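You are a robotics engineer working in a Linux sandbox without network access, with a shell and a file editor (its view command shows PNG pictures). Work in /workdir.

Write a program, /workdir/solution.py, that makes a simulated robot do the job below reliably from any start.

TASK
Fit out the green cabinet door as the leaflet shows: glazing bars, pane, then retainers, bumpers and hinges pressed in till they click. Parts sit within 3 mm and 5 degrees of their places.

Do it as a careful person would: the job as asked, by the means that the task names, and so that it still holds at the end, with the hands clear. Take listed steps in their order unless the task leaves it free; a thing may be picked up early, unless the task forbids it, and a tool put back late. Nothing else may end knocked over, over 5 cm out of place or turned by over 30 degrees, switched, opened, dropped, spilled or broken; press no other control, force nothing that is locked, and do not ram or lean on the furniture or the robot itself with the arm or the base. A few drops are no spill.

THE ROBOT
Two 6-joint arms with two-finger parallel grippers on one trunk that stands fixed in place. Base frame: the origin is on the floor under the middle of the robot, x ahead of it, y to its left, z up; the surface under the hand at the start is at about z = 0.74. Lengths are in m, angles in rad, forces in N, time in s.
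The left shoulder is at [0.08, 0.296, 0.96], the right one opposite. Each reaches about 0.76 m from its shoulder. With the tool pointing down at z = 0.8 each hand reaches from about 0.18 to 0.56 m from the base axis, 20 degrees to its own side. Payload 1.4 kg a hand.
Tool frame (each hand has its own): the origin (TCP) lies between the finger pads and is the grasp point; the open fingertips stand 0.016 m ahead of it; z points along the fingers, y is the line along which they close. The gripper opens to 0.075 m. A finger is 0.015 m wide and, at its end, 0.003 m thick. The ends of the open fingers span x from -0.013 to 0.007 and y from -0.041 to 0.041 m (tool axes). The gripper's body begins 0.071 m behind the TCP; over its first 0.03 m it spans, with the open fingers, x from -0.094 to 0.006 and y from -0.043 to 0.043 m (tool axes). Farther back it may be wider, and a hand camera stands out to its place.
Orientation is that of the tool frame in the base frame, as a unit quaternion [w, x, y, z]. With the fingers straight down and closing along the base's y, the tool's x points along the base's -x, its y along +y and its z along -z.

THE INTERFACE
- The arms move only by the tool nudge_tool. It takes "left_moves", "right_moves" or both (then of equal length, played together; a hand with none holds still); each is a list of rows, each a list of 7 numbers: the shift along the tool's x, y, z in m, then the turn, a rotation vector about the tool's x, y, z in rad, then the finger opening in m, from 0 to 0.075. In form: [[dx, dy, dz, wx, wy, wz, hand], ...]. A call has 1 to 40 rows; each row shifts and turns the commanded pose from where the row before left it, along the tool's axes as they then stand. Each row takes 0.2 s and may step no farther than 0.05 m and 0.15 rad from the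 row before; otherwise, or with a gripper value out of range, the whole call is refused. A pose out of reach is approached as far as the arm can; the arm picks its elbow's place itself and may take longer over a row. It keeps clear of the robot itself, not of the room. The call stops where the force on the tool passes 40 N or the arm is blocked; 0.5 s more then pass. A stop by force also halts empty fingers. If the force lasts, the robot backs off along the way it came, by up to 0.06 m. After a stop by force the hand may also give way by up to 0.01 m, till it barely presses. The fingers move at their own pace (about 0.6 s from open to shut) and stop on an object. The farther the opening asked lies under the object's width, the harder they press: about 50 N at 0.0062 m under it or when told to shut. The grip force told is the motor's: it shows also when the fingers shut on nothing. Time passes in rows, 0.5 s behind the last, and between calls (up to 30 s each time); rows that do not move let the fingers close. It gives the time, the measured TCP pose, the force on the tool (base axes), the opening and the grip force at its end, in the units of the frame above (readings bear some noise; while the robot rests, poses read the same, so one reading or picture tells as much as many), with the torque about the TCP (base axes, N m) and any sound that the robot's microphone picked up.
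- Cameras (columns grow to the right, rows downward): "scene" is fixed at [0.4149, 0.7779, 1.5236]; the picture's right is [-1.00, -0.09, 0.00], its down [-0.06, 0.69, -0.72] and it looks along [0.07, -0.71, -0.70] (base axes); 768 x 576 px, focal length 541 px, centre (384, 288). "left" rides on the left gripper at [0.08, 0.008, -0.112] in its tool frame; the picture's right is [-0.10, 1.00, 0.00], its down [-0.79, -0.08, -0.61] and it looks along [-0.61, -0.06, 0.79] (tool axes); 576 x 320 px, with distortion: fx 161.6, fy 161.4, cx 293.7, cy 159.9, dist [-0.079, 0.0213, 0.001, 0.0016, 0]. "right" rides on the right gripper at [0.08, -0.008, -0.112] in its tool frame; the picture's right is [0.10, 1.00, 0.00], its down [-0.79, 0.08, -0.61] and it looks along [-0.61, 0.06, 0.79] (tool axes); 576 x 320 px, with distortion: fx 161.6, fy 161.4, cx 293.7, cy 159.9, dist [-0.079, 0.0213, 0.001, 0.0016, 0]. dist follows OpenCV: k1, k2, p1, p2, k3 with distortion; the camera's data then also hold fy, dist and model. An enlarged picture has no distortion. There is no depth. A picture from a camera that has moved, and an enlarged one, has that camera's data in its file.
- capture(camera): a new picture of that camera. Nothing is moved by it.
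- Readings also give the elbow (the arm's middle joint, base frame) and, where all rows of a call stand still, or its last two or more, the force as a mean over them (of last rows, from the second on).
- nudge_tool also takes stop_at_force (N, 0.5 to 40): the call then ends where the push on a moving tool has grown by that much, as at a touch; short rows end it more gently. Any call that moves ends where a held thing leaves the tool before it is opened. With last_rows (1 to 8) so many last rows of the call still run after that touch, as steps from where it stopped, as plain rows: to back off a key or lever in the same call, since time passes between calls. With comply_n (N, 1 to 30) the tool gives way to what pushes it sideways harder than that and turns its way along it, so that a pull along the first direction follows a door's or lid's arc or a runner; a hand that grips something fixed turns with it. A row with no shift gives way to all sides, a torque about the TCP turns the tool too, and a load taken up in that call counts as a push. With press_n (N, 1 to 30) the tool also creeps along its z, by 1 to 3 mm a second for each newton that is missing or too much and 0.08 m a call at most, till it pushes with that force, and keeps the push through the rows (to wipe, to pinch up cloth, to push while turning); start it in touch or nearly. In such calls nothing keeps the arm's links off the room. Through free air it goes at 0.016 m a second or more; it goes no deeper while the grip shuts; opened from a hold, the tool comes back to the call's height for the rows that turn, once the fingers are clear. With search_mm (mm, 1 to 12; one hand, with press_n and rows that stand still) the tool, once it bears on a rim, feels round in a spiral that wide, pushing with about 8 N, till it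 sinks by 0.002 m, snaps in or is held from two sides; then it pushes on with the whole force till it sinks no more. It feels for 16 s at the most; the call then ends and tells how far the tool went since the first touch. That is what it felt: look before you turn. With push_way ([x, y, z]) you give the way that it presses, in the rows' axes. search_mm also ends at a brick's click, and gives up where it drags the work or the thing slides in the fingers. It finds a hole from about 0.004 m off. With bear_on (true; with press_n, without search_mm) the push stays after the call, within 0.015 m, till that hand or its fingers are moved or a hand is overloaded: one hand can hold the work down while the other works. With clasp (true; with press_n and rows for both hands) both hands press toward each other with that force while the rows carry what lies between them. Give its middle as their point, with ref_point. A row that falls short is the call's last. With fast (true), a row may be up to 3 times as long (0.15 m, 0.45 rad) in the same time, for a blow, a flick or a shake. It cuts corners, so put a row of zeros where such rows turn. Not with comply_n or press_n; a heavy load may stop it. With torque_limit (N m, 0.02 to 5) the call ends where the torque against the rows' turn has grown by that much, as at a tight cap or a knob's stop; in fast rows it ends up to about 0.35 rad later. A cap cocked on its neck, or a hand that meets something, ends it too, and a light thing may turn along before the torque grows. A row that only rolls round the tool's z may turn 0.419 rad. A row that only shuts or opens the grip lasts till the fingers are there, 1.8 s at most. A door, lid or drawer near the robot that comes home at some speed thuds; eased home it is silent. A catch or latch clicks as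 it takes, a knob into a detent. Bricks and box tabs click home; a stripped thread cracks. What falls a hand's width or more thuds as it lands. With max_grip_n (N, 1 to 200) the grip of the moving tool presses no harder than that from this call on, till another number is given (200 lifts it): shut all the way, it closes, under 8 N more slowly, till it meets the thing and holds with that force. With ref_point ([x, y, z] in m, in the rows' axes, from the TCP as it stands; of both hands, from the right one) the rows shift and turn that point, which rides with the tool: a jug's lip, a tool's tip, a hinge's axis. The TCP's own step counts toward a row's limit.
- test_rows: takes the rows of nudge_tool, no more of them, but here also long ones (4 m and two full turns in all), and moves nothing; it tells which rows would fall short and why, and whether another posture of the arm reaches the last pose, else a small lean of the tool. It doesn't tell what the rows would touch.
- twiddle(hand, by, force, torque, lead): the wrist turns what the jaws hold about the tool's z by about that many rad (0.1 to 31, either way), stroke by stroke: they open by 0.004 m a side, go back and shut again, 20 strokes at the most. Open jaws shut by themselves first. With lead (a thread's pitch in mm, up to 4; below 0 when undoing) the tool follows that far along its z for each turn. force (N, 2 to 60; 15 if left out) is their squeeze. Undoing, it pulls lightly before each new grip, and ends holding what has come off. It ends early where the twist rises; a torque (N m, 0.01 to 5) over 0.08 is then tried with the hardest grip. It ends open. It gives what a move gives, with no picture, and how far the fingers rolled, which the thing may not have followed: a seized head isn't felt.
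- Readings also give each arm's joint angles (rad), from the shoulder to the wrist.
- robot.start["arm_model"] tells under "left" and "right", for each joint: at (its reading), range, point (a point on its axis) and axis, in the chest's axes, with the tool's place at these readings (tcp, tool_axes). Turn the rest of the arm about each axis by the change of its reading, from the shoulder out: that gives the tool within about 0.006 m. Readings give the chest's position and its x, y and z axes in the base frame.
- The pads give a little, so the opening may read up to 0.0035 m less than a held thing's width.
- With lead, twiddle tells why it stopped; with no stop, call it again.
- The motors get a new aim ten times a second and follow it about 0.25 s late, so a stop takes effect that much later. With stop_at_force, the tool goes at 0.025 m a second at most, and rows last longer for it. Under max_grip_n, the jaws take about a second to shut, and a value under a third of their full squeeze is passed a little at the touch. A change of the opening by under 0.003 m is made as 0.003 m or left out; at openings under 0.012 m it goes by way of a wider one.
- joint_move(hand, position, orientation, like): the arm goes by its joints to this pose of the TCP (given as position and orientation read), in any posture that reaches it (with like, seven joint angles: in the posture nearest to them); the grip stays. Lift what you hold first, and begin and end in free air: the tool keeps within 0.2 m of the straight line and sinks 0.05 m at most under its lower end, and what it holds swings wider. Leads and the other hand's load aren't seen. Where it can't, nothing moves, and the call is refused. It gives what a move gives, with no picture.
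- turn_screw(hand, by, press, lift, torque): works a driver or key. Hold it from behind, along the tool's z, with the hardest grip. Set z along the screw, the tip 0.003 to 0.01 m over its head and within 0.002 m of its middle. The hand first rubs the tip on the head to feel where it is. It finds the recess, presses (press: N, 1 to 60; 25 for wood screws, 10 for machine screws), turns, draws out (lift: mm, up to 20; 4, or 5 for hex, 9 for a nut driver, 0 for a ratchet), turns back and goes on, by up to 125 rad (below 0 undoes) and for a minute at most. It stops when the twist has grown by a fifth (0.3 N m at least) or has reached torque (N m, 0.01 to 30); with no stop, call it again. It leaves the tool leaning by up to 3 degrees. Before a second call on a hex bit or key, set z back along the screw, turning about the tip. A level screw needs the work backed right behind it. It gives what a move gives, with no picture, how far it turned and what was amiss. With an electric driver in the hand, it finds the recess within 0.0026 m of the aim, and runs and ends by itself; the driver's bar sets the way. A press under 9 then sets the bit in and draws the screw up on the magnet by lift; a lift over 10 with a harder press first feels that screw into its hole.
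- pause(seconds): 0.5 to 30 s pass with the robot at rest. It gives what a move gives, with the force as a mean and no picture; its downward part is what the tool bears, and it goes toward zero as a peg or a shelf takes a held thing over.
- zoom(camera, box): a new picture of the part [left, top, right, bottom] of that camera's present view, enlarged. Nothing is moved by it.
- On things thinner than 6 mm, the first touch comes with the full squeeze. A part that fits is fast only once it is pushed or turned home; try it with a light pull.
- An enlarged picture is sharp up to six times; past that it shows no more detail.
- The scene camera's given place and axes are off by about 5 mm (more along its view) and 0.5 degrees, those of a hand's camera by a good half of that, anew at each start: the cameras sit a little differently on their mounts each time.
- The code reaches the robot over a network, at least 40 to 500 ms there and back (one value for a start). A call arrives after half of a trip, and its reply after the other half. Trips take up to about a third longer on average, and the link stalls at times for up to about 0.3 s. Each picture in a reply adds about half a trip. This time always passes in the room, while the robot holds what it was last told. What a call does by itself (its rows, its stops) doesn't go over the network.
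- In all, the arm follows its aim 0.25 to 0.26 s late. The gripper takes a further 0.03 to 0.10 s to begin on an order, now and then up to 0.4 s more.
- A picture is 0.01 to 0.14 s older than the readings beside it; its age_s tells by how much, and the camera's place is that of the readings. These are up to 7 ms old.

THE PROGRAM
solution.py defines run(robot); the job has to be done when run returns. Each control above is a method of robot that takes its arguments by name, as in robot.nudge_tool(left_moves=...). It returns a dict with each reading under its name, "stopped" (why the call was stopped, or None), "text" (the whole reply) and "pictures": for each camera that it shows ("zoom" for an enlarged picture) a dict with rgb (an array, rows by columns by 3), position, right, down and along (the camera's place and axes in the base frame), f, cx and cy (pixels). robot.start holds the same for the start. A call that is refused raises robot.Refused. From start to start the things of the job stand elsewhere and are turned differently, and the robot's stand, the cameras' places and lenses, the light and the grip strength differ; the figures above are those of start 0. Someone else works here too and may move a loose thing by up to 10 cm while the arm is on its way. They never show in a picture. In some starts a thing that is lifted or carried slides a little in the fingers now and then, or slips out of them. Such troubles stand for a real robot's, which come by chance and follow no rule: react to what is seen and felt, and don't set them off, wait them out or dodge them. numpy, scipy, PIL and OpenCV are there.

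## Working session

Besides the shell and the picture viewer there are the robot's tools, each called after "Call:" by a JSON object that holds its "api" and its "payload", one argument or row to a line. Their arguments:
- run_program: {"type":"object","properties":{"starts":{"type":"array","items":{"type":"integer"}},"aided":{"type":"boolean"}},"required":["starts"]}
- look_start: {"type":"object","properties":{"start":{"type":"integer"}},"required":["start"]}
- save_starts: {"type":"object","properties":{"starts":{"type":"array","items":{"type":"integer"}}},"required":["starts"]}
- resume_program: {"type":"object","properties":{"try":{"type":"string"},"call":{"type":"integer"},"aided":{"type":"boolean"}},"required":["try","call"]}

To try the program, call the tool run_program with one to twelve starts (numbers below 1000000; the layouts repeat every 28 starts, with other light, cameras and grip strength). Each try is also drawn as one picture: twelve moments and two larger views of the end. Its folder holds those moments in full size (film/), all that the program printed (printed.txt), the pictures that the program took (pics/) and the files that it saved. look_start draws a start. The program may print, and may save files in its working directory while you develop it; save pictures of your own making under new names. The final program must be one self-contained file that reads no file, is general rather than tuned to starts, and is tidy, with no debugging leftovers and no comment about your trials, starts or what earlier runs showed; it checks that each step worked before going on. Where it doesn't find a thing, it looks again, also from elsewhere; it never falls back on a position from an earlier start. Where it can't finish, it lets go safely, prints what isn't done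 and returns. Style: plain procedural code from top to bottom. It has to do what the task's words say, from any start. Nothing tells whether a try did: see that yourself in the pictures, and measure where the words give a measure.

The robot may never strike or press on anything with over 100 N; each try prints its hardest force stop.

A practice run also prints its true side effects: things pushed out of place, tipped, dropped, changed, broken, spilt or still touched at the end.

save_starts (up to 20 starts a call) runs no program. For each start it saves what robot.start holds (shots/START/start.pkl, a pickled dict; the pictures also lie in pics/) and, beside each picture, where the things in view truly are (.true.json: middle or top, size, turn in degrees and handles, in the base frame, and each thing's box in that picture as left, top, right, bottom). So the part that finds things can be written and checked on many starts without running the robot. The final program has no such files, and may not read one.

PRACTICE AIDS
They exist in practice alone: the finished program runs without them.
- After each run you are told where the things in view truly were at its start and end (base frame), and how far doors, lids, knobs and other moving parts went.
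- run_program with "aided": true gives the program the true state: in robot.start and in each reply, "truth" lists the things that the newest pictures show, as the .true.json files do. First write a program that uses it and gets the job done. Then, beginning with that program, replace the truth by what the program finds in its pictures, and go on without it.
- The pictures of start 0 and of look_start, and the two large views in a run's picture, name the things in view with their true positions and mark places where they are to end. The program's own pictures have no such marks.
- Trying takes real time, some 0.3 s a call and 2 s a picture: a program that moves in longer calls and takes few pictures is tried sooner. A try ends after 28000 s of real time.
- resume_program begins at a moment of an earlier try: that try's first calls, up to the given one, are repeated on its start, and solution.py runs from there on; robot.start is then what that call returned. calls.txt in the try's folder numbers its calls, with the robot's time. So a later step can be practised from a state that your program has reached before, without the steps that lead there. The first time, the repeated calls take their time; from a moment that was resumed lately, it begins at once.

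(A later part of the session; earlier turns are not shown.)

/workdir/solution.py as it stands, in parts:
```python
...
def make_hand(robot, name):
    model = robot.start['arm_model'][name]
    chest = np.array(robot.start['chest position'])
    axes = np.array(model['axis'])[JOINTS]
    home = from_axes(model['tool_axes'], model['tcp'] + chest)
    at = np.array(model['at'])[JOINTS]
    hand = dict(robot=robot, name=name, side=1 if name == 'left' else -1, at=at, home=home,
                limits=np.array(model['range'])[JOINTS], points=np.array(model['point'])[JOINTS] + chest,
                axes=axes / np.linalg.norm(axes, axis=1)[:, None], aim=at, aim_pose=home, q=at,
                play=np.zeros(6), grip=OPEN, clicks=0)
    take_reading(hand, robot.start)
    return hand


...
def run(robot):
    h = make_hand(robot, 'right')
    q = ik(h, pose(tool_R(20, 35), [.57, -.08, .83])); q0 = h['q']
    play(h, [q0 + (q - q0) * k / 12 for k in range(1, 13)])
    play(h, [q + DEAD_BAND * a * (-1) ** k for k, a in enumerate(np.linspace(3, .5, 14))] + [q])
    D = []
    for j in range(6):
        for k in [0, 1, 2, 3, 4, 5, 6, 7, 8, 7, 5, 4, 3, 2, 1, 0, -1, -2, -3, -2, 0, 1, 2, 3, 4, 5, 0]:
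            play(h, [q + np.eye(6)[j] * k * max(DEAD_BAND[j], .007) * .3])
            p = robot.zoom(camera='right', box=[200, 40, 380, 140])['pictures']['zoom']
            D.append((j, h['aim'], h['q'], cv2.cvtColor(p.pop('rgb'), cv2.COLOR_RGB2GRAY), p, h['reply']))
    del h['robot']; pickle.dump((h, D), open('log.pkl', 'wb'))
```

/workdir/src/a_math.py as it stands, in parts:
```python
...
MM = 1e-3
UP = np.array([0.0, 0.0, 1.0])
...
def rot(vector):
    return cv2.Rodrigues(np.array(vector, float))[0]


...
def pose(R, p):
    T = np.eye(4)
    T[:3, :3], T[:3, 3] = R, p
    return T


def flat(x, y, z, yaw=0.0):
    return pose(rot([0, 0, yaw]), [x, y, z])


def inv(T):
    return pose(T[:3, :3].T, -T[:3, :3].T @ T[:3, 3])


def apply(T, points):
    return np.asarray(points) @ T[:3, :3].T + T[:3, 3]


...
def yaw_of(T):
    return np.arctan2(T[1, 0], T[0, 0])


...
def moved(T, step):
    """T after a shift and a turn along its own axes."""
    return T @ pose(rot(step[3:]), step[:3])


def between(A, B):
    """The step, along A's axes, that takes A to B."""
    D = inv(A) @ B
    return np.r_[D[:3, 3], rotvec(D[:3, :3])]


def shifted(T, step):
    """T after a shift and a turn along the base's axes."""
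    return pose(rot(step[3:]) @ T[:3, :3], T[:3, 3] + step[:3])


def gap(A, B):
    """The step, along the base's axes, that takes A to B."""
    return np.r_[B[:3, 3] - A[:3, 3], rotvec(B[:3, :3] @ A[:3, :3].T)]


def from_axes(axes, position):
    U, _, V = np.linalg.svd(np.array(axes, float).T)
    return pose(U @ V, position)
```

```bash
cd /workdir
cat > src/b_shapes.py <<'EOF'
# ---------------------------------------------------------------- shapes, in mm

WOOD, GREEN, DARK, HOLE, WHITE, GREY, METAL, BLUE, GLASS, HAND, VAGUE = range(11)
# How each surface looks beside the table top: (coolness of its hue, log brightness).
LOOKS = np.array([[0, 0], [1.25, -0.65], [0.7, -1.5], [0.1, -0.8], [0.8, 0.3], [1.0, -0.35],
                  [0.9, 0.25], [2.4, -0.5], [0.45, 0.05], [0.9, -1.1], [0, 0]])
SIDE_LOOK = {GREEN: DARK, METAL: VAGUE}


def box(x, y, z, look):
    low, high = np.sort(np.array([x, y, z], float) * MM).T
    corners = np.array([[a, b, c] for a in (low[0], high[0]) for b in (low[1], high[1]) for c in (low[2], high[2])])
    lines = [(corners[i], corners[i | k]) for i in range(8) for k in (1, 2, 4) if not i & k]
    planes = np.c_[np.r_[np.eye(3), -np.eye(3)], np.r_[-high, low]]
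    return dict(planes=planes, lines=lines, corners=corners, look=look)


def cylinder(x, y, radius, z, look):
    solid = box((x - radius, x + radius), (y - radius, y + radius), z, look)
    return dict(solid, planes=solid['planes'][[2, 5]], lines=[], round=np.array([x, y, radius, *z]) * MM)


def hull(points, look):
    points = np.array(points, float) * MM
    return dict(planes=np.unique(ConvexHull(points).equations.round(7), axis=0), lines=[], corners=points, look=look)


def gripper_shape(opening):
    shape = [box((-100, 10), (-52, 52), (-200, -62), HAND)]
    for s in (1, -1):
        cuts = [[(x, s * (opening / MM / 2 + y), z) for x in xs for y in ys] for z, xs, ys in
                ((17, (-4, 7.8), (-0.6, 3.5)), (-8, (-20, 8), (-0.6, 8.5)), (-66, (-92, 9), (-0.6, 35)))]
        shape += [hull(cuts[0] + cuts[1], HAND), hull(cuts[1] + cuts[2], HAND)]
    return shape


# The door's frame is the frame of all places: its origin lies on the table under the door's middle,
# x points to the hinge side and y along the door.
TOP, LEDGE, NOTCH = 22, 17, 5
SHORT_BARS = [-41, 41]
RETAINER_HOLES = [(0, -137), (87, 0), (0, 137), (-87, 0)]
BUMPER_HOLES = [(-105, -155), (-105, 155)]
CUPS = [(108, -110), (108, 110)]


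def door_shape():
    shape = []
    for s in (1, -1):
        shape += [box((s * 80, s * 130), (-180, 180), (0, TOP), GREEN), box((-130, 130), (s * 130, s * 180), (0, TOP), GREEN),
                  box((s * 72, s * 80), (-130, 130), (0, NOTCH), GREEN), box((-80, 80), (s * 122, s * 130), (0, NOTCH), GREEN)]
        shape += [box((s * 72, s * 80), y, (0, LEDGE), GREEN) for y in ((-130, -48.6), (-33.4, 33.4), (48.6, 130))]
        shape += [box(x, (s * 122, s * 130), (0, LEDGE), GREEN) for x in ((-80, -7.6), (7.6, 80))]
        shape += [box((s * 90, s * 145), (t * 140, t * 195), (0, 14), VAGUE) for t in (1, -1)]
    face = (TOP, TOP + 0.01)
    shape += [cylinder(x, y, 3.6, face, HOLE) for x, y in RETAINER_HOLES + BUMPER_HOLES]
    for x, y in CUPS:
        shape += [cylinder(x, y, 18, face, HOLE)] + [cylinder(x - 9.5, y + d, 4.5, face, HOLE) for d in (24.5, -24.5)]
    return shape


DOOR = door_shape()
LONG_BAR = [box((-129.5, 129.5), (-7, 7), (0, 6), GREEN)] + [
    box(x, (-7, 7), (0, 12), GREEN) for x in ((-129.5, -48.6), (-33.4, 33.4), (48.6, 129.5))]
SHORT_BAR = [box((-79.5, 79.5), (-7, 7), (6, 12), GREEN)] + [
    box(x, (-7, 7), (0, 12), GREEN) for x in ((-79.5, -7.6), (7.6, 79.5))]
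PANE = [box((-129, 129), (-79, 79), (0, 4), GLASS), box((-24, 24), (-30, 30), (4, 4.4), BLUE),
        box((-24, 24), (-1.5, 1.5), (4, 34), BLUE)]
RETAINER = [cylinder(0, 0, 3, (0, 10), WHITE), cylinder(0, 0, 12.5, (10, 13), WHITE),
            cylinder(0, 0, 7, (13, 23.8), WHITE), cylinder(0, 0, 6.2, (13, 25), WHITE)]
BUMPER = [cylinder(0, 0, 3, (0, 10), GREY), cylinder(0, 0, 8, (10, 20.5), GREY), cylinder(0, 0, 7, (10, 22), GREY)]
HINGE = [cylinder(0, 0, 17.5, (0, 12), VAGUE), box((-19.5, 1.5), (-33, 33), (12, 13.5), METAL),
         cylinder(0, 0, 18.5, (12, 13.5), METAL), box((-5, 8), (-6, 6), (13, 26), VAGUE),
         box((-2, 12), (-8, 8), (24, 79.5), METAL)] + [cylinder(-9.5, y, 4, (2, 12), VAGUE) for y in (24.5, -24.5)]


EOF
cat > src/d_see.py <<'EOF'
# ---------------------------------------------------------------- matching shapes to pictures

WOOD_RGB = np.array([175.0, 130.0, 78.0])


def project(picture, points):
    return points[..., :2] / np.maximum(points[..., 2:], 1e-3) * picture['f'] + picture['centre']


def rays(picture, pixels):
    return np.c_[(pixels - picture['centre']) / picture['f'], np.ones(len(pixels))]


def appearance(rgb):
    level = np.log(rgb + 6)
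    return np.stack([1 - (level[..., 0] - level[..., 2]) / 0.77, level[..., 1] - np.log(136)], -1)


def entry(solid, eye, directions):
    """How far along each ray it enters the convex solid."""
    planes = solid['planes']
    rate = planes[:, :3] @ directions.T
    rate[rate == 0] = 1e-12
    t = -(planes[:, :3] @ eye + planes[:, 3])[:, None] / rate
    near, far = np.where(rate < 0, t, 0).max(0), np.where(rate > 0, t, np.inf).min(0)
    if 'round' in solid:
        off = eye[:2] - solid['round'][:2]
        a, b = directions[:, 0] ** 2 + directions[:, 1] ** 2 + 1e-12, directions[:, :2] @ off
        root = np.sqrt(np.maximum(b * b - a * (off @ off - solid['round'][2] ** 2), 0))
        near, far = np.maximum(near, (-b - root) / a), np.minimum(far, (-b + root) / a)
    return np.where((near < far) & (near > 0), near, np.inf)


def cast(bodies, directions):
    """Depth and look of what each ray meets. A body is a shape and its pose before the camera."""
    depth, look = np.full(len(directions), np.inf), np.full(len(directions), WOOD)
    glass = depth.copy()
    for shape, T in bodies:
        eye, local = inv(T)[:3, 3], directions @ T[:3, :3]
        for solid in shape:
            t = entry(solid, eye, local)
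            if solid['look'] == GLASS:
                glass = np.minimum(glass, t)
                continue
            hit = np.flatnonzero(t < depth)
            on_top = eye[2] + t[hit] * local[hit, 2] > solid['corners'][-1, 2] - 2e-5
            look[hit] = np.where(on_top, solid['look'], SIDE_LOOK.get(solid['look'], solid['look']))
            depth[hit] = t[hit]
    look[(glass < depth) & (look == WOOD)] = GLASS
    return depth, look


def outline(shape, eye):
    """Points along all edges of a shape, and the edges' directions there."""
    points, tangents = [], []
    for solid in shape:
        lines = list(solid['lines'])
        if 'round' in solid:
            x, y, r, low, high = solid['round']
            a = np.linspace(0, 2 * np.pi, int(2 * np.pi * r / (0.5 * MM)), endpoint=False)
            for z in (low, high):
                points.append(np.c_[x + r * np.cos(a), y + r * np.sin(a), np.full(len(a), z)])
                tangents.append(np.c_[-np.sin(a), np.cos(a), 0 * a])
            toward = np.arctan2(eye[1] - y, eye[0] - x)
            aside = np.arccos(min(1, r / np.hypot(eye[0] - x, eye[1] - y)))
            for b in (toward - aside, toward + aside):
                lines.append([np.array([x + r * np.cos(b), y + r * np.sin(b), z]) for z in (low, high)])
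        for p, q in lines:
            count = int(np.linalg.norm(q - p) / (0.7 * MM)) + 1
            points.append(p + np.outer((np.arange(count) + 0.5) / count, q - p))
            tangents.append(np.tile((q - p) / np.linalg.norm(q - p), (count, 1)))
    return np.vstack(points), np.vstack(tangents)


def visible_edges(picture, shape, T, others):
    """The edge points that show in the picture: point, pixel, normal and the looks on both sides."""
    points, tangents = outline(shape, inv(T)[:3, 3])
    seen = apply(T, points)
    pixels = project(picture, seen)
    size = np.array(picture['rgb'].shape[1::-1])
    keep = (seen[:, 2] > 0.02) & (pixels > 6).all(1) & (pixels < size - 7).all(1)
    points, seen, pixels = points[keep], seen[keep], pixels[keep]
    along = project(picture, seen + 1e-5 * tangents[keep] @ T[:3, :3].T) - pixels
    along /= np.linalg.norm(along, axis=1)[:, None] + 1e-12
    bodies = [(shape, T)] + others
    cells = np.c_[pixels // 4, seen[:, 2] // 0.003, np.arctan2(along[:, 1], along[:, 0]) % np.pi // 0.5]
    keep = np.unique(cells @ [1, 1e3, 1e6, 1e9], return_index=True)[1]
    keep = keep[cast(bodies, rays(picture, pixels[keep]))[0] > seen[keep, 2] - 0.7 * MM]
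    points, pixels, normals = points[keep], pixels[keep], along[keep, ::-1] * [1, -1]
    look = cast(bodies, rays(picture, np.vstack([pixels + k * normals for k in (-2.5, -0.15, 0.15, 2.5)])))[1].reshape(4, -1)
    keep = (look[0] == look[1]) & (look[2] == look[3]) & (look[1] != look[2]) & (look < HAND).all(0)
    return points[keep], pixels[keep], normals[keep], look[1, keep], look[2, keep]


def find_edges(picture, pixels, normals, inner, outer, reach):
    """How far along its normal each edge really lies, and whether it was found at all."""
    s = np.arange(-reach - 3, reach + 3.01, 0.5)
    profile = 0
    for k in (-1.2, 0, 1.2):
        at = ((pixels + k * normals[:, ::-1] * [1, -1])[:, None] + s[:, None] * normals[:, None]).astype(np.float32)
        profile = profile + cv2.remap(picture['rgb'], at[..., 0], at[..., 1], cv2.INTER_CUBIC, borderMode=cv2.BORDER_REPLICATE) / 3
    profile = np.maximum(profile, 0)
    looks = appearance(profile)
    before, after = looks[:, :-10], looks[:, 10:]
    wanted = (LOOKS[outer] - LOOKS[inner])[:, None]
    step = ((after - before) * wanted).sum(2) / (wanted ** 2).sum(2)
    unlike = ((after - LOOKS[outer][:, None]) ** 2 + (before - LOOKS[inner][:, None]) ** 2).sum(2)
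    change = profile[:, 8:] - profile[:, :-8]
    slope = ((profile[:, 6:-2] + profile[:, 5:-3] - profile[:, 3:-5] - profile[:, 2:-6]) * change).sum(2)
    slope /= np.linalg.norm(change, axis=2) + 1
    middle = slope[:, 1:-1]
    peak = (middle >= slope[:, :-2]) & (middle > slope[:, 2:]) & (middle > 10) & (step > 0.35)
    score = peak * np.minimum(step, 1) * np.sqrt(np.abs(middle)) / (1 + unlike) / (1 + 0.5 * (s[5:-5] / reach) ** 2)
    i, j = np.arange(len(pixels)), score.argmax(1) + 1
    a, b, c = slope[i, j - 1], slope[i, j], slope[i, j + 1]
    return s[j + 4] + 0.25 * (c - a) / np.maximum(2 * b - a - c, 1e-6), score.max(1) > 0


def match(pictures, shape, guess, spread, others, reaches, riders=(), start=None):
    """Fit a shape's pose before the camera to its edges in pictures taken from one place.

    spread is the guess's uncertainty along the shape's axes, others are bodies that stay put and riders
    bodies that move with it. Gives the pose, its information matrix and the share of edges that agree.
    """
    T = guess if start is None else start
    prior = np.diag(1 / np.square(spread)) if np.ndim(spread) == 1 else np.linalg.inv(spread)
    for reach in reaches:
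        found, expected = [np.zeros((0, 7))], 0
        for picture in pictures:
            around = list(others) + [(rider, T @ place) for rider, place in riders]
            points, pixels, normals, inner, outer = visible_edges(picture, shape, T, around)
            if len(points):
                offset, ok = find_edges(picture, pixels, normals, inner, outer, reach)
                edges = pixels + offset[:, None] * normals
                picture['dbg'][id(shape)] = (pixels, edges, ok)  #D
                found.append(np.c_[points, rays(picture, edges)[:, :2], normals * picture['f']][ok])
                expected += len(points)
        points, edges, normals = np.split(np.vstack(found), [3, 5], axis=1)
        if len(points) < 6:
            return dict(pose=T, info=prior, share=0.0, count=0)
        for scale in np.geomspace(reach, max(reach / 6, 0.6), 8):
            seen = apply(T, points)
            miss = ((edges - seen[:, :2] / seen[:, 2:]) * normals).sum(1)
            pull = np.c_[normals, -(normals * seen[:, :2]).sum(1) / seen[:, 2]] / seen[:, 2:] @ T[:3, :3]
            J = np.c_[pull, np.cross(points, pull)]
            weight = 1 / (1 + (miss / scale) ** 2) ** 2 / max(scale, 1.5) ** 2
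            info = J.T @ (J * weight[:, None]) + prior
            T = moved(T, np.linalg.solve(info, J.T @ (weight * miss) + prior @ between(T, guess)))
    count = int((np.abs(miss) < 1.5).sum())
    return dict(pose=T, info=info, share=count / expected, count=count)


def surface_map(picture, kind):
    """1 where a pixel has the colour of that kind of surface."""
    rgb = cv2.GaussianBlur(picture['rgb'], (0, 0), 0.7)
    cool, bright = np.moveaxis(appearance(rgb), -1, 0)
    green = np.log((rgb[..., 1] + 6) / (rgb[..., 0] + 6))
    masks = {GREEN: (cool > 0.6) & (cool < 2) & (bright < -0.4) & (green > 0.1),
             BLUE: (cool > 1.9) & (rgb[..., 2] > 1.2 * rgb[..., 1]),
             WHITE: (cool > 0.55) & (cool < 1.3) & (bright > 0.05),
             GREY: (cool > 0.7) & (cool < 1.6) & (bright > -0.9) & (bright < 0.2) & (green < 0.14),
             METAL: (cool > 0.5) & (cool < 1.4) & (bright > -0.5)}
    return masks[kind].astype(np.float32)


def candidates(picture, camera, shape, kind, level, yaws, hidden, cell, count):
    """Likely poses of a shape that stands on the table, from a top view of its colour at one level."""
    half = int(0.5 / cell)
    ground = (np.mgrid[-half:half + 1, -half:half + 1].T * cell).reshape(-1, 2)
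    ahead = camera[:2, 2] / np.linalg.norm(camera[:2, 2])
    ground = ground + camera[:2, 3] + 0.2 * ahead
    pixels = project(picture, apply(inv(camera), np.c_[ground, np.full(len(ground), level)]))
    pixels = pixels.reshape(2 * half + 1, -1, 2).astype(np.float32)
    evidence = 2 * surface_map(picture, kind) - 1
    height, width = evidence.shape
    coarse = np.mgrid[1:width:4, 1:height:4].T
    covered = np.isfinite(cast(hidden, rays(picture, coarse.reshape(-1, 2)))[0]).reshape(coarse.shape[:2])
    evidence[cv2.resize(covered.astype(np.uint8), (width, height), interpolation=cv2.INTER_NEAREST) > 0] = 0
    top_view = cv2.remap(evidence, pixels[..., 0], pixels[..., 1], cv2.INTER_LINEAR)
    solids = [s for s in shape if s['look'] == kind and s['corners'][-1, 2] > 0.005 * (kind != BLUE)]
    radius = int(max(np.linalg.norm(s['corners'][:, :2], axis=1).max() for s in solids) / cell) + 7
    grid = (np.mgrid[-radius:radius + 1, -radius:radius + 1].T * cell).reshape(-1, 2)
    best, best_yaw = np.full(top_view.shape, -1.0), np.zeros(top_view.shape)
    for yaw in yaws:
        local = np.c_[grid @ rot([0, 0, yaw])[:2, :2], np.full(len(grid), -1e3)]
        inside = np.isfinite(cast([(solids, flat(0, 0, -1e3))], local)[0]).reshape(2 * radius + 1, -1)
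        distance = cv2.distanceTransform((~inside).astype(np.uint8), cv2.DIST_L2, 3)
        rim = (distance > 2) & (distance < 6)
        score = cv2.filter2D(top_view, -1, (inside / inside.sum() - rim / rim.sum()).astype(np.float32) / 2)
        best_yaw[score > best], best = yaw, np.maximum(best, score)
    found = []
    while len(found) < count and best.max() > 0.3:
        row, column = np.unravel_index(best.argmax(), best.shape)
        found.append((flat(*ground[row * (2 * half + 1) + column], 0, best_yaw[row, column]), best.max()))
        cv2.circle(best, (int(column), int(row)), 12, -1, -1)
    return found


EOF
cat > src/c_arm.py <<'EOF'
# ---------------------------------------------------------------- the arms

JOINTS = [0, 1, 3, 4, 5, 6]
DEAD_BAND = np.array([4.5, 16, 11, 10, 9, 7]) * 1e-3    # rad that an aim leads its joint before friction gives
BACKLASH = np.array([3.3, 0, 0, 0, 1.3, 1.3]) * 1e-3    # rad, each way
STIFFNESS = np.array([80.0, 80, 80, 10, 10, 10])        # N m a rad
OPEN = 0.075
TABLE = 0.74
FINGERTIP = np.array([6, 0, 15.5]) * MM                 # the fingers' lowest corner when the tool leans
# What the readings get wrong: the base's pose, joint offsets, joint scales, sag and the tool's place.
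ERROR_SPREAD = np.r_[0.05, 0.05, 0.008, 0.003, 0.003, 0.15, np.full(6, 0.05), np.full(6, 0.008),
                     0.01, 0.015, 0.01, 0.005, np.full(3, 0.002)]


def make_hand(robot, name):
    model = robot.start['arm_model'][name]
    chest = np.array(robot.start['chest position'])
    axes = np.array(model['axis'])[JOINTS]
    home = from_axes(model['tool_axes'], model['tcp'] + chest)
    at = np.array(model['at'])[JOINTS]
    lens = robot.start['pictures'][name]
    hand = dict(robot=robot, name=name, side=1 if name == 'left' else -1, at=at, home=home, lens=lens,
                limits=np.array(model['range'])[JOINTS], points=np.array(model['point'])[JOINTS] + chest,
                axes=axes / np.linalg.norm(axes, axis=1)[:, None],
                mount=inv(home) @ from_axes([lens['right'], lens['down'], lens['along']], lens['position']),
                aim=at, aim_pose=home, q=at, slack=np.zeros(6), grip=OPEN, clicks=0, gain=np.ones(3),
                base=flat(0, 0, -TABLE), errors=np.zeros(len(ERROR_SPREAD)), sightings=[], fix=np.zeros(6),
                held=None)
    take_reading(hand, robot.start)
    return hand


def chain(hand, q):
    """The tool's pose in the base frame, and a point on each joint's axis with that axis."""
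    T, points, axes = np.eye(4), [], []
    for point, axis, angle in zip(hand['points'], hand['axes'], q - hand['at']):
        points.append(apply(T, point))
        axes.append(T[:3, :3] @ axis)
        R = rot(axis * angle)
        T = T @ pose(R, point - R @ point)
    return T @ hand['home'], np.array(points), np.array(axes)


def jacobian(hand, q, point=(0, 0, 0), frame=np.eye(4)):
    T, points, axes = chain(hand, q)
    return np.vstack([frame[:3, :3] @ np.cross(axes, apply(T, point) - points).T, frame[:3, :3] @ axes.T])


def true_angles(hand, q, errors):
    T, points, axes = chain(hand, q)
    lever = np.cross(apply(T, [-0.044, 0, -0.12]) - points, -UP)
    load = (lever * axes).sum(1)[1:5] / [0.3, 0.3, 0.12, 0.12]
    return q + errors[6:12] + errors[12:18] * (q - hand['at']) + np.r_[0, errors[18:22] * load, 0]


def modelled(hand, q, errors):
    """Where the tool is in the door's frame when its links stand at the read angles q."""
    base = moved(hand['base'], errors[:6])
    return base @ chain(hand, true_angles(hand, q, errors))[0] @ flat(*errors[22:])


def tool_at(hand, q):
    return shifted(modelled(hand, q, hand['errors']), hand['fix'])


def links(hand):
    return hand['q'] + hand['slack']


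def tool(hand):
    return tool_at(hand, links(hand))


def camera(hand):
    return tool(hand) @ hand['mount']


def true_jacobian(hand, q, point=(0, 0, 0)):
    return jacobian(hand, true_angles(hand, q, hand['errors']), point, moved(hand['base'], hand['errors'][:6]))


def calibrate(hand):
    """Fit the arm's errors to all poses in which its camera has seen the door."""
    weight = 1 / np.array([0.001, 0.001, 0.001, 0.004, 0.004, 0.004])

    def misses(errors):
        seen = [gap(modelled(hand, q, errors), T) * weight for q, T in hand['sightings']]
        return np.concatenate(seen + [errors / ERROR_SPREAD])

    for _ in range(2):
        errors = hand['errors']
        miss = misses(errors)
        J = np.array([misses(errors + step) - miss for step in np.eye(len(errors)) * 1e-5]).T / 1e-5
        hand['errors'] = errors - np.linalg.lstsq(J, miss, rcond=None)[0]


def solve(hand, goal, q=None):
    """The read angles that put the tool at the goal, or None if the arm cannot get there."""
    q = (hand['q'] if q is None else q).copy()
    low, high = hand['limits'][:, 0] + 0.04, hand['limits'][:, 1] - 0.01
    low[2] = 0.42
    for _ in range(40):
        miss = gap(tool_at(hand, q), goal)
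        if np.abs(miss).max() < 2e-5:
            return q
        J = true_jacobian(hand, q)
        step = np.linalg.solve(J.T @ J + 1e-5 * np.eye(6), J.T @ miss)
        q = np.clip(q + step * min(1, 0.4 / np.abs(step).max()), low, high)
    return None


def leaning(point, yaw, tilt):
    """The tool with its fingertips at a point, facing along yaw and leaning back from upright by tilt."""
    R = rot([0, 0, yaw]) @ rot([0, -tilt, 0]) @ np.diag([-1.0, 1, -1])
    return pose(R, point - R @ FINGERTIP)


def from_base(hand, x, y, z, yaw, tilt):
    """A tool pose given in the robot's base frame, with y and yaw (degrees) to the hand's own side."""
    base = moved(hand['base'], hand['errors'][:6])
    return base @ leaning(np.array([x, hand['side'] * y, z]), hand['side'] * np.radians(yaw), np.radians(tilt))


def outward(hand, point):
    """The yaw of the line from the arm's foot to a point."""
    foot = apply(moved(hand['base'], hand['errors'][:6]), hand['points'][0])
    return np.arctan2(point[1] - foot[1], point[0] - foot[0])


def take_reading(hand, reply):
    """Merge the read angles and the finer read position into one set of joint angles."""
    name = hand['name']
    q = np.array(reply[name + '_joint angles'])[JOINTS]
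    read = pose(Rotation.from_quat(np.roll(reply[name + '_orientation'], -1)).as_matrix(), reply[name + '_position'])
    weight = np.array([6, 6, 6, 0.8, 0.8, 0.8])
    J = jacobian(hand, q) * weight[:, None]
    q = q + np.linalg.solve(J.T @ J + np.eye(6), J.T @ (gap(chain(hand, q)[0], read) * weight))
    hand['slack'] = np.clip(hand['slack'] - (q - hand['q']), -BACKLASH, BACKLASH)
    hand['clicks'] += 'click' in reply['text']
    hand.update(q=q, width=reply[name + '_grip_width'], force=np.array(reply[name + '_wrist_force']))
    note_reply(hand, reply)  #D


def play(hand, aims, **options):
    """Send the motors through these joint aims. False if the robot stopped or fell short on the way."""
    rows = []
    for aim in aims:
        start = hand['aim_pose']
        way = gap(start, chain(hand, aim)[0])
        count = int(max(np.linalg.norm(way[:3]) / 0.045, np.linalg.norm(way[3:]) / 0.14)) + 1
        for k in range(1, count + 1):
            following = shifted(start, way * k / count)
            rows.append([*between(hand['aim_pose'], following).tolist(), float(hand['grip'])])
            hand['aim_pose'] = following
        hand['aim'] = aim
    for first in range(0, len(rows), 40):
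        reply = hand['robot'].nudge_tool(**{hand['name'] + '_moves': rows[first:first + 40]}, **options)
        take_reading(hand, reply)
        if reply['stopped'] or 'out of reach' in reply['text']:
            hand.update(aim=hand['q'], aim_pose=chain(hand, hand['q'])[0], adrift=True)
            return False
    return True


def follow(hand, path):
    """Run through joint angles, leading each joint by its friction."""
    aims, lead, previous = [], hand['aim'] - hand['q'], links(hand)
    for q in path:
        way = np.tanh((q - previous) / 0.0006)
        lead = np.where(np.abs(way) > 0.5, way * (0.85 * DEAD_BAND + BACKLASH), np.clip(lead, -0.6 * DEAD_BAND, 0.6 * DEAD_BAND))
        aims.append(q + lead)
        previous = q
    return play(hand, aims)


def eased(count):
    return (1 - np.cos(np.pi * np.arange(1, count + 1) / count)) / 2


def travel(hand, goal):
    """Go to a far pose by the joints."""
    hand['fix'] = np.zeros(6)
    start, end = links(hand), solve(hand, goal)
    if end is None:
        raise Trouble('a pose is out of reach')
    count = int(max(np.abs(end - start).max() / 0.075, np.linalg.norm(gap(tool(hand), goal)[:3]) / 0.025)) + 2
    return follow(hand, [start + (end - start) * k for k in eased(count)])


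def glide(hand, goal, step=0.012):
    """Go to a near pose in a straight line."""
    start, path = tool(hand), [links(hand)]
    way = gap(start, goal)
    for k in eased(int(max(np.linalg.norm(way[:3]) / step, np.linalg.norm(way[3:]) / 0.06)) + 2):
        path.append(solve(hand, shifted(start, way * k), path[-1]))
        if path[-1] is None:
            raise Trouble('a pose is out of reach')
    return follow(hand, path[1:])


def settle(hand, goal, tolerance, tries=5):
    """Bring the tool to rest at the goal, moving only the joints that friction has left short."""
    q = solve(hand, goal)
    if q is None:
        raise Trouble('a pose is out of reach')
    J = true_jacobian(hand, q, FINGERTIP) * np.array([1, 1, 0.7, 0.06, 0.06, 0.06])[:, None]
    for _ in range(tries):
        miss = q - links(hand)
        if np.linalg.norm(J @ miss) < tolerance:
            break
        way = np.sign(miss)
        lead = hand['aim'] - hand['q']
        push = way * np.clip(lead * way, 0.65 * DEAD_BAND, 2.5 * DEAD_BAND) + 0.8 * miss + way * BACKLASH + hand['slack']
        short = np.abs(miss) * np.linalg.norm(J, axis=0) > 0.5 * tolerance
        play(hand, [hand['q'] + np.where(short, push, 0.7 * lead)])
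    log('  settled', _, gap(tool(hand), goal) * 1e3)  #D


def set_grip(hand, opening, **options):
    hand['grip'] = opening
    play(hand, [hand['aim']], **options)


EOF
cat > src/e_look.py <<'EOF'
# ---------------------------------------------------------------- looking

def snap(hand, window):
    """An enlarged picture of a window of the hand's camera, balanced on the table's colour."""
    shot = hand['robot'].zoom(camera=hand['name'], box=[float(k) for k in window])['pictures']['zoom']
    sample = shot['rgb'][::4, ::4].reshape(-1, 3) + 1.0
    wood = sample[(sample[:, 0] > 1.5 * sample[:, 2]) & (sample[:, 0] > sample[:, 1]) & (sample[:, 0] > 70)]
    if len(wood) > 0.15 * len(sample):
        hand['gain'] = WOOD_RGB / np.median(wood, axis=0)
    picture = dict(rgb=(shot['rgb'] * hand['gain']).astype(np.float32), f=shot['f'],
                   centre=np.array([shot['cx'], shot['cy']]) - 0.5)
    note_picture(hand, picture, shot)  #D
    return picture


def whole_view(hand):
    height, width = hand['lens']['rgb'].shape[:2]
    return snap(hand, [0, 0, width, height])


def close_up(hand, points, margin):
    """A picture of just these points of the door's frame, with a margin in pixels."""
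    lens = hand['lens']
    size = np.array(lens['rgb'].shape[1::-1])
    seen = apply(inv(camera(hand)), np.atleast_2d(points))
    seen[:, 2] = np.maximum(seen[:, 2], np.maximum(0.02, np.linalg.norm(seen[:, :2], axis=1) / 2.2))
    K = np.array([[lens['f'], 0, lens['cx']], [0, lens['fy'], lens['cy']], [0, 0, 1]])
    pixels = cv2.projectPoints(seen, np.zeros(3), np.zeros(3), K, np.array(lens['dist'], float))[0][:, 0]
    low, high = np.clip(pixels.min(0) - margin, 0, size), np.clip(pixels.max(0) + margin, 0, size)
    half = size / 2 * np.clip(((high - low) / size).max(), 1 / 6, 1)
    middle = np.clip((low + high) / 2, half, size - half)
    return snap(hand, np.clip(np.r_[middle - half, middle + half], 0, np.r_[size, size]))


def own_bodies(hand):
    """The gripper and what it holds, as its camera sees them."""
    T = inv(hand['mount'])
    held = hand['held']
    return [(gripper_shape(hand['width']), T)] + ([(held['kind']['shape'], T @ held['pose'])] if held else [])


def sight_door(hand, fitted, pictures, spread=(0.004, 0.015), reaches=(10, 5, 3, 2), learn=False):
    """Correct the hand's idea of its pose by the door in these pictures."""
    view = camera(hand)
    lever = np.eye(6)
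    lever[:3, 3:] = np.cross(view[:3, 3], np.eye(3)).T
    covariance = lever @ np.diag(np.repeat(spread, 3) ** 2) @ lever.T
    fit = match(pictures, DOOR, inv(view), covariance, own_bodies(hand), reaches, riders=fitted)
    seen = inv(fit['pose']) @ inv(hand['mount'])
    log('  door', round(fit['share'], 2), fit['count'], gap(tool(hand), seen) * 1e3)  #D
    if fit['share'] < 0.45 or fit['count'] < 80:
        return False
    if learn:
        hand['sightings'].append((links(hand), seen))
        calibrate(hand)
    hand['fix'] = gap(modelled(hand, links(hand), hand['errors']), seen)
    return True


def fingertip_pixels(pictures):
    """The two fingertips, which stay dark in all pictures while the room behind them changes."""
    first = pictures[0]
    brightest = 0
    for picture in pictures:
        shift = np.c_[np.eye(2), first['centre'] - picture['centre']]
        brightest = np.maximum(brightest, cv2.warpAffine(picture['rgb'][..., 0], shift, first['rgb'].shape[1::-1],
                                                         borderMode=cv2.BORDER_REPLICATE))
    brightest = cv2.GaussianBlur(brightest, (0, 0), 0.8)
    dark = brightest < (np.percentile(brightest, 4) + np.median(brightest)) / 2
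    labels = cv2.connectedComponents(cv2.morphologyEx(dark.astype(np.uint8), cv2.MORPH_OPEN, np.ones((3, 3))))[1]
    touching = np.bincount(labels[-3], minlength=3)
    tips = []
    for label in np.argsort(-touching[1:])[:2] + 1:
        rows, columns = np.nonzero(labels == label)
        if touching[label] < 20:
            return None
        tips.append([columns[rows < rows.min() + 4].mean(), rows.min() - 0.5])
    return np.array(sorted(tips))


def place_camera(hand, pictures):
    """Find the camera's true place on the gripper from where it sees the open fingertips."""
    tips = fingertip_pixels(pictures)
    if tips is None:
        return False
    directions = rays(pictures[0], tips) @ hand['mount'][:3, :3].T
    across = [np.eye(3) - np.outer(d, d) / (d @ d) for d in directions]
    ends = [FINGERTIP + [0, s * (hand['width'] / 2 + 1.3 * MM), 0] for s in (-1, 1)]
    place = np.linalg.solve(sum(across), sum(A @ end for A, end in zip(across, ends)))
    log('mount', tips.ravel(), (place - hand['mount'][:3, 3]) @ hand['mount'][:3, :3] * 1e3, [round(float(np.linalg.norm(A @ (end - place))) * 1e3, 2) for A, end in zip(across, ends)])  #D
    if np.linalg.norm(place - hand['mount'][:3, 3]) > 0.04 or np.linalg.norm(across[0] @ (ends[0] - place)) > 0.001:
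        return False
    change = flat(*(hand['mount'][:3, 3] - place))
    hand['mount'] = pose(hand['mount'][:3, :3], place)
    hand['sightings'] = [(q, T @ change) for q, T in hand['sightings']]
    return True


def find_door(hand):
    """Look for the door from above and make its frame the hand's frame."""
    for view in ((0.40, 0.06, 1.0, -30, 12), (0.36, 0.10, 0.96, -20, 20), (0.42, 0.2, 1.0, -50, 20), (0.40, 0.3, 1.0, 0, 15)):
        travel(hand, from_base(hand, *view))
        picture, eye, fits = whole_view(hand), camera(hand), []
        for place, _ in candidates(picture, eye, DOOR, GREEN, TOP * MM, np.radians(range(0, 180, 12)), own_bodies(hand), 0.005, 2):
            for turn in (0, np.pi):
                guess = inv(eye) @ place @ flat(0, 0, 0, turn)
                fits.append(match([picture], DOOR, guess, [0.04] * 3 + [0.12] * 3, own_bodies(hand), (20, 12, 8, 5, 3, 2)))
        log('door fits', [(round(f['share'], 2), f['count']) for f in fits])  #D
        fit = max(fits, key=lambda f: f['count'], default=None)
        if fit and fit['share'] > 0.6 and fit['count'] > 200:
            door = eye @ fit['pose']
            hand['base'] = inv(flat(door[0, 3], door[1, 3], 0, yaw_of(door))) @ hand['base']
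            hand['sightings'].append((links(hand), inv(fit['pose']) @ inv(hand['mount'])))
            calibrate(hand)
            return
    raise Trouble('the door was not found')


def get_bearings(hand):
    """Find the door, then learn the arm's errors and its camera's place from several views of it."""
    find_door(hand)
    views = ((0.40, 0.08, 0.88, -25, 12), (0.47, 0.06, 0.88, -75, 30), (0.43, 0.03, 0.86, 0, 33),
             (0.50, 0.02, 0.88, -35, 47), (0.40, 0.14, 0.92, -50, 35))
    fingers, placed = [], False
    for k, view in enumerate(views + views):
        if k >= len(views) and placed and len(hand['sightings']) >= 4:
            break
        travel(hand, from_base(hand, *view))
        pictures = [whole_view(hand)]
        if sight_door(hand, [], pictures, (0.015, 0.05), (16, 10, 6, 3)):
            pictures.append(close_up(hand, [[x, y, 0.02] for x in (-0.02, 0.13) for y in (-0.12, 0.12)], 0))
            sight_door(hand, [], pictures, reaches=(4, 3, 2), learn=True)
        if not placed:
            x, y = hand['lens']['cx'], hand['lens']['cy']
            fingers.append(snap(hand, [x - 90, y - 62, x + 90, y + 38]))
            placed = len(fingers) >= 4 and place_camera(hand, fingers)
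    if not placed or len(hand['sightings']) < 4:
        raise Trouble('the %s hand could not get its bearings' % hand['name'])
    calibrate(hand)
    log('errors', hand['errors'] * 1e3, 'door in base', inv(moved(hand['base'], hand['errors'][:6]))[:3, 3] * 1e3)  #D
    for q, T in hand['sightings']: log('  res', gap(modelled(hand, q, hand['errors']), T) * 1e3)  #D


def park(hand):
    travel(hand, from_base(hand, 0.32, 0.42, 0.98, 25, 10))


EOF
cat >> src/a_math.py <<'EOF'
class Trouble(Exception):
    """A step did not work."""


EOF
cat > dev/dbg.py <<'EOF'
import pickle, time, os
np.set_printoptions(precision=1, suppress=True, linewidth=220)
LOGF = open('log.txt' if os.path.exists('.link') else os.devnull, 'a')
DBG = dict(calls=0, pics=[], clock=0, n=0)
def log(*a):
    print(f"{DBG['calls']}/{DBG['clock']:.0f}s", ' '.join(' '.join(str(k).split(' ')).replace('  ', ' ').replace('  ', ' ').replace('[ ', '[') for k in a), file=LOGF, flush=True)
def note_reply(hand, reply):
    hand['reply'] = reply
    if 'truth' in reply: DBG['truth'] = reply['truth']
    if 'arm_model' in reply: return
    DBG['calls'] += 1; DBG['clock'] = reply['clock']
    extra = [l for l in reply['text'].split('\n') if not l.startswith(('left_', 'right_', 'chest', 'clock', 'left joints', 'right joints'))]
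    if extra or reply['stopped']: log('  !!', reply['stopped'], extra)
def note_picture(hand, picture, shot):
    DBG['calls'] += 1
    picture['dbg'] = {}; picture['n'] = DBG['calls']
    os.makedirs('my', exist_ok=True)
    pickle.dump(dict(raw=cv2.imencode('.png', shot['rgb'])[1], f=picture['f'], centre=picture['centre'], hand=dump_hand(hand)), open(f"my/{DBG['calls']:04d}.pkl", 'wb'))
    DBG['pics'].append(picture); flush_pics(8)
def dump_hand(hand):
    d = {k: v for k, v in hand.items() if k not in ('robot', 'reply')}
    d['lens'] = dict(d['lens'], rgb=np.broadcast_to(np.uint8(0), d['lens']['rgb'].shape[:2] + (0,)))
    return d
def draw(picture, k=1.5):
    im = cv2.resize(np.clip(picture['rgb'], 0, 255).astype(np.uint8)[..., ::-1], None, fx=k, fy=k, interpolation=cv2.INTER_CUBIC)
    for d in picture['dbg'].values():
        for u, v, ok in zip(*d):
            cv2.circle(im, tuple(np.round(((u + .5) * k - .5) * 8).astype(int)), 7, (0, 255, 0) if ok and np.linalg.norm(u - v) < 1.5 else (0, 0, 255), -1, cv2.LINE_AA, 3)
    return im
def flush_pics(keep=0):
    while len(DBG['pics']) > keep:
        p = DBG['pics'].pop(0); cv2.imwrite(f"my/{p['n']:04d}.jpg", draw(p), [cv2.IMWRITE_JPEG_QUALITY, 88])
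def load_pic(path):
    d = pickle.load(open(path, 'rb'))
    return dict(rgb=(cv2.imdecode(d['raw'], 1) * d['hand']['gain']).astype(np.float32), f=d['f'], centre=d['centre'], dbg={}), d['hand']


EOF
cat > dev/build.py <<'EOF'
import sys, glob, re
mode = sys.argv[1]
files = sorted(glob.glob('/workdir/src/*.py'))
parts = [open(f).read() for f in files]
if mode == 'final':
    text = ''.join(l for l in ''.join(parts).splitlines(True) if not l.rstrip().endswith('#D'))
    open('/workdir/solution.py', 'w').write(text.rstrip() + '\n')
else:
    text = parts[0] + open('/workdir/dev/dbg.py').read() + ''.join(parts[1:])
    open('/workdir/dev/lib.py', 'w').write(text)
    if mode != 'lib':
        text += ''.join(open(f).read() for f in sys.argv[2:])
        text += '''
_run = run
def run(robot):
    try:
        _run(robot)
    finally:
        flush_pics()
'''
        open('/workdir/solution.py', 'w').write(text)
compile(text, 'solution.py', 'exec')
print(len(text.splitlines()), 'lines')
EOF
cat > dev/e6.py <<'EOF'
def run(robot):
    left, right = make_hand(robot, 'left'), make_hand(robot, 'right')
    park(left)
    get_bearings(right)
    for v in ((0.46, 0.36, 0.99, 10, 15),):
        travel(right, from_base(right, *v)); log('survey'); snap(right, [144, 0, 432, 160])
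    park(right)
    get_bearings(left)
    left['grip'] = 0.0
    for v in ((0.38, 0.3, 0.97, 0, 8), (0.48, 0.3, 0.97, 0, 18)):
        travel(left, from_base(left, *v)); log('survey'); snap(left, [144, 0, 432, 160])
    pickle.dump((dump_hand(left), dump_hand(right), DBG['calls']), open('state.pkl', 'wb'))
EOF
python3 dev/build.py dev dev/e6.py
```

```text
778 lines
```

Call:
{"api": "run_program", "payload": {
  "starts": [0,13,14,17,18]
}}

```text
start 0: the program ran to its end; ended at 68 s after 52 calls; force stops 0; side effects: none; picture: runs/008_start0/film.png
truly, at the start (base frame, m): long glazing bar middle [0.542, 0.179, 0.746], turned -3.0 degrees; short glazing bar middle [0.529, 0.218, 0.746], turned -91.0 degrees; short glazing bar middle [0.45, 0.289, 0.746], turned -86.0 degrees; clear pane middle [0.542, -0.391, 0.757], turned -24.0 degrees; glass retainer middle [0.396, 0.443, 0.758], turned -108.0 degrees; glass retainer middle [0.445, 0.426, 0.758], turned -108.0 degrees; glass retainer middle [0.495, 0.41, 0.758], turned -108.0 degrees; glass retainer middle [0.381, 0.397, 0.758], turned -108.0 degrees; stem bumper middle [0.43, 0.381, 0.757], turned -108.0 degrees; stem bumper middle [0.48, 0.365, 0.757], turned -108.0 degrees; cup hinge middle [0.655, 0.258, 0.78], turned -116.0 degrees; cup hinge middle [0.592, 0.398, 0.78], turned -95.0 degrees; fittings block middle [0.438, 0.404, 0.748], turned -108.0 degrees; green door frame middle [0.535, -0.05, 0.751], turned -90.0 degrees
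truly, at the end (base frame, m): long glazing bar middle [0.542, 0.179, 0.746], turned -3.0 degrees; short glazing bar middle [0.529, 0.218, 0.746], turned -91.0 degrees; short glazing bar middle [0.45, 0.289, 0.746], turned -86.0 degrees; clear pane middle [0.542, -0.391, 0.757], turned -24.0 degrees; glass retainer middle [0.396, 0.443, 0.758], turned -108.0 degrees; glass retainer middle [0.445, 0.426, 0.758], turned -108.0 degrees; glass retainer middle [0.495, 0.41, 0.758], turned -108.0 degrees; glass retainer middle [0.381, 0.397, 0.758], turned -108.0 degrees; stem bumper middle [0.43, 0.381, 0.757], turned -108.0 degrees; stem bumper middle [0.48, 0.365, 0.757], turned -108.0 degrees; cup hinge middle [0.655, 0.258, 0.78], turned -116.0 degrees; cup hinge middle [0.592, 0.398, 0.78], turned -95.0 degrees; fittings block middle [0.438, 0.404, 0.748], turned -108.0 degrees; green door frame middle [0.535, -0.05, 0.751], turned -90.0 degrees

start 13: the program ran to its end; ended at 77 s after 50 calls; force stops 0; side effects: none; picture: runs/008_start13/film.png
truly, at the start (base frame, m): long glazing bar middle [0.564, 0.176, 0.746], turned 3.0 degrees; short glazing bar middle [0.381, 0.236, 0.746], turned -81.0 degrees; short glazing bar middle [0.502, 0.288, 0.746], turned -85.0 degrees; clear pane middle [0.504, -0.356, 0.757], turned 5.0 degrees; glass retainer middle [0.394, 0.434, 0.758], turned -112.0 degrees; glass retainer middle [0.442, 0.415, 0.758], turned -112.0 degrees; glass retainer middle [0.49, 0.396, 0.758], turned -112.0 degrees; glass retainer middle [0.376, 0.389, 0.758], turned -112.0 degrees; stem bumper middle [0.424, 0.37, 0.757], turned -112.0 degrees; stem bumper middle [0.473, 0.351, 0.757], turned -112.0 degrees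; cup hinge middle [0.745, 0.23, 0.78], turned -113.0 degrees; cup hinge middle [0.632, 0.32, 0.78], turned -110.0 degrees; fittings block middle [0.433, 0.392, 0.748], turned -112.0 degrees; green door frame middle [0.535, -0.05, 0.751], turned -90.0 degrees
truly, at the end (base frame, m): long glazing bar middle [0.564, 0.176, 0.746], turned 3.0 degrees; short glazing bar middle [0.381, 0.236, 0.746], turned -81.0 degrees; short glazing bar middle [0.502, 0.288, 0.746], turned -85.0 degrees; clear pane middle [0.504, -0.356, 0.757], turned 5.0 degrees; glass retainer middle [0.394, 0.434, 0.758], turned -112.0 degrees; glass retainer middle [0.442, 0.415, 0.758], turned -112.0 degrees; glass retainer middle [0.49, 0.396, 0.758], turned -112.0 degrees; glass retainer middle [0.376, 0.389, 0.758], turned -112.0 degrees; stem bumper middle [0.424, 0.37, 0.757], turned -112.0 degrees; stem bumper middle [0.473, 0.351, 0.757], turned -112.0 degrees; cup hinge middle [0.745, 0.23, 0.78], turned -113.0 degrees; cup hinge middle [0.632, 0.32, 0.78], turned -110.0 degrees; fittings block middle [0.433, 0.392, 0.748], turned -112.0 degrees; green door frame middle [0.535, -0.05, 0.751], turned -90.0 degrees

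start 14: the program ran to its end; ended at 78 s after 50 calls; force stops 0; side effects: none; picture: runs/008_start14/film.png
truly, at the start (base frame, m): long glazing bar middle [0.471, 0.196, 0.746], turned 2.0 degrees; short glazing bar middle [0.554, 0.238, 0.746], turned -93.0 degrees; short glazing bar middle [0.476, 0.288, 0.746], turned -96.0 degrees; clear pane middle [0.645, -0.394, 0.757], turned -29.0 degrees; glass retainer middle [0.458, 0.429, 0.758], turned -106.0 degrees; glass retainer middle [0.508, 0.415, 0.758], turned -106.0 degrees; glass retainer middle [0.558, 0.401, 0.758], turned -106.0 degrees; glass retainer middle [0.445, 0.383, 0.758], turned -106.0 degrees; stem bumper middle [0.495, 0.369, 0.757], turned -106.0 degrees; stem bumper middle [0.545, 0.355, 0.757], turned -106.0 degrees; cup hinge middle [0.691, 0.283, 0.78], turned -93.0 degrees; cup hinge middle [0.647, 0.398, 0.78], turned -71.0 degrees; fittings block middle [0.501, 0.392, 0.748], turned -106.0 degrees; green door frame middle [0.535, -0.05, 0.751], turned -90.0 degrees
truly, at the end (base frame, m): long glazing bar middle [0.471, 0.196, 0.746], turned 2.0 degrees; short glazing bar middle [0.554, 0.238, 0.746], turned -93.0 degrees; short glazing bar middle [0.476, 0.288, 0.746], turned -96.0 degrees; clear pane middle [0.645, -0.394, 0.757], turned -29.0 degrees; glass retainer middle [0.458, 0.429, 0.758], turned -106.0 degrees; glass retainer middle [0.508, 0.415, 0.758], turned -106.0 degrees; glass retainer middle [0.558, 0.401, 0.758], turned -106.0 degrees; glass retainer middle [0.445, 0.383, 0.758], turned -106.0 degrees; stem bumper middle [0.495, 0.369, 0.757], turned -106.0 degrees; stem bumper middle [0.545, 0.355, 0.757], turned -106.0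 degrees; cup hinge middle [0.691, 0.283, 0.78], turned -93.0 degrees; cup hinge middle [0.647, 0.398, 0.78], turned -71.0 degrees; fittings block middle [0.501, 0.392, 0.748], turned -106.0 degrees; green door frame middle [0.535, -0.05, 0.751], turned -90.0 degrees

start 17: the program ran to its end; ended at 65 s after 51 calls; force stops 0; side effects: none; picture: runs/008_start17/film.png
truly, at the start (base frame, m): long glazing bar middle [0.545, 0.184, 0.746], turned 5.0 degrees; short glazing bar middle [0.502, 0.25, 0.746], turned -88.0 degrees; short glazing bar middle [0.478, 0.302, 0.746], turned -104.0 degrees; clear pane middle [0.609, -0.37, 0.757], turned -14.0 degrees; glass retainer middle [0.321, 0.417, 0.758], turned -90.0 degrees; glass retainer middle [0.373, 0.417, 0.758], turned -90.0 degrees; glass retainer middle [0.425, 0.418, 0.758], turned -90.0 degrees; glass retainer middle [0.321, 0.369, 0.758], turned -90.0 degrees; stem bumper middle [0.373, 0.369, 0.757], turned -90.0 degrees; stem bumper middle [0.425, 0.37, 0.757], turned -90.0 degrees; cup hinge middle [0.658, 0.267, 0.78], turned -81.0 degrees; cup hinge middle [0.499, 0.416, 0.78], turned -104.0 degrees; fittings block middle [0.373, 0.393, 0.748], turned -90.0 degrees; green door frame middle [0.535, -0.05, 0.751], turned -90.0 degrees
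truly, at the end (base frame, m): long glazing bar middle [0.545, 0.184, 0.746], turned 5.0 degrees; short glazing bar middle [0.502, 0.25, 0.746], turned -88.0 degrees; short glazing bar middle [0.478, 0.302, 0.746], turned -104.0 degrees; clear pane middle [0.609, -0.37, 0.757], turned -14.0 degrees; glass retainer middle [0.321, 0.417, 0.758], turned -90.0 degrees; glass retainer middle [0.373, 0.417, 0.758], turned -90.0 degrees; glass retainer middle [0.425, 0.418, 0.758], turned -90.0 degrees; glass retainer middle [0.321, 0.369, 0.758], turned -90.0 degrees; stem bumper middle [0.373, 0.369, 0.757], turned -90.0 degrees; stem bumper middle [0.425, 0.37, 0.757], turned -90.0 degrees; cup hinge middle [0.658, 0.267, 0.78], turned -81.0 degrees; cup hinge middle [0.499, 0.416, 0.78], turned -104.0 degrees; fittings block middle [0.373, 0.393, 0.748], turned -90.0 degrees; green door frame middle [0.535, -0.05, 0.751], turned -90.0 degrees

start 18: the program ran to its end; ended at 83 s after 51 calls; force stops 0; side effects: none; picture: runs/008_start18/film.png
truly, at the start (base frame, m): long glazing bar middle [0.48, 0.181, 0.746], turned 4.0 degrees; short glazing bar middle [0.465, 0.231, 0.746], turned -94.0 degrees; short glazing bar middle [0.439, 0.272, 0.746], turned -87.0 degrees; clear pane middle [0.596, -0.376, 0.757], turned 21.0 degrees; glass retainer middle [0.426, 0.412, 0.758], turned -104.0 degrees; glass retainer middle [0.476, 0.4, 0.758], turned -104.0 degrees; glass retainer middle [0.527, 0.388, 0.758], turned -104.0 degrees; glass retainer middle [0.414, 0.366, 0.758], turned -104.0 degrees; stem bumper middle [0.465, 0.353, 0.757], turned -104.0 degrees; stem bumper middle [0.515, 0.341, 0.757], turned -104.0 degrees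; cup hinge middle [0.61, 0.251, 0.78], turned -86.0 degrees; cup hinge middle [0.689, 0.256, 0.78], turned -100.0 degrees; green door frame middle [0.535, -0.05, 0.751], turned -90.0 degrees; fittings block middle [0.471, 0.377, 0.748], turned -104.0 degrees
truly, at the end (base frame, m): long glazing bar middle [0.48, 0.181, 0.746], turned 4.0 degrees; short glazing bar middle [0.465, 0.231, 0.746], turned -94.0 degrees; short glazing bar middle [0.439, 0.272, 0.746], turned -87.0 degrees; clear pane middle [0.596, -0.376, 0.757], turned 21.0 degrees; glass retainer middle [0.426, 0.412, 0.758], turned -104.0 degrees; glass retainer middle [0.476, 0.4, 0.758], turned -104.0 degrees; glass retainer middle [0.527, 0.388, 0.758], turned -104.0 degrees; glass retainer middle [0.414, 0.366, 0.758], turned -104.0 degrees; stem bumper middle [0.465, 0.353, 0.757], turned -104.0 degrees; stem bumper middle [0.515, 0.341, 0.757], turned -104.0 degrees; cup hinge middle [0.61, 0.251, 0.78], turned -86.0 degrees; cup hinge middle [0.689, 0.256, 0.78], turned -100.0 degrees; fittings block middle [0.471, 0.377, 0.748], turned -104.0 degrees; green door frame middle [0.535, -0.05, 0.751], turned -90.0 degrees
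```

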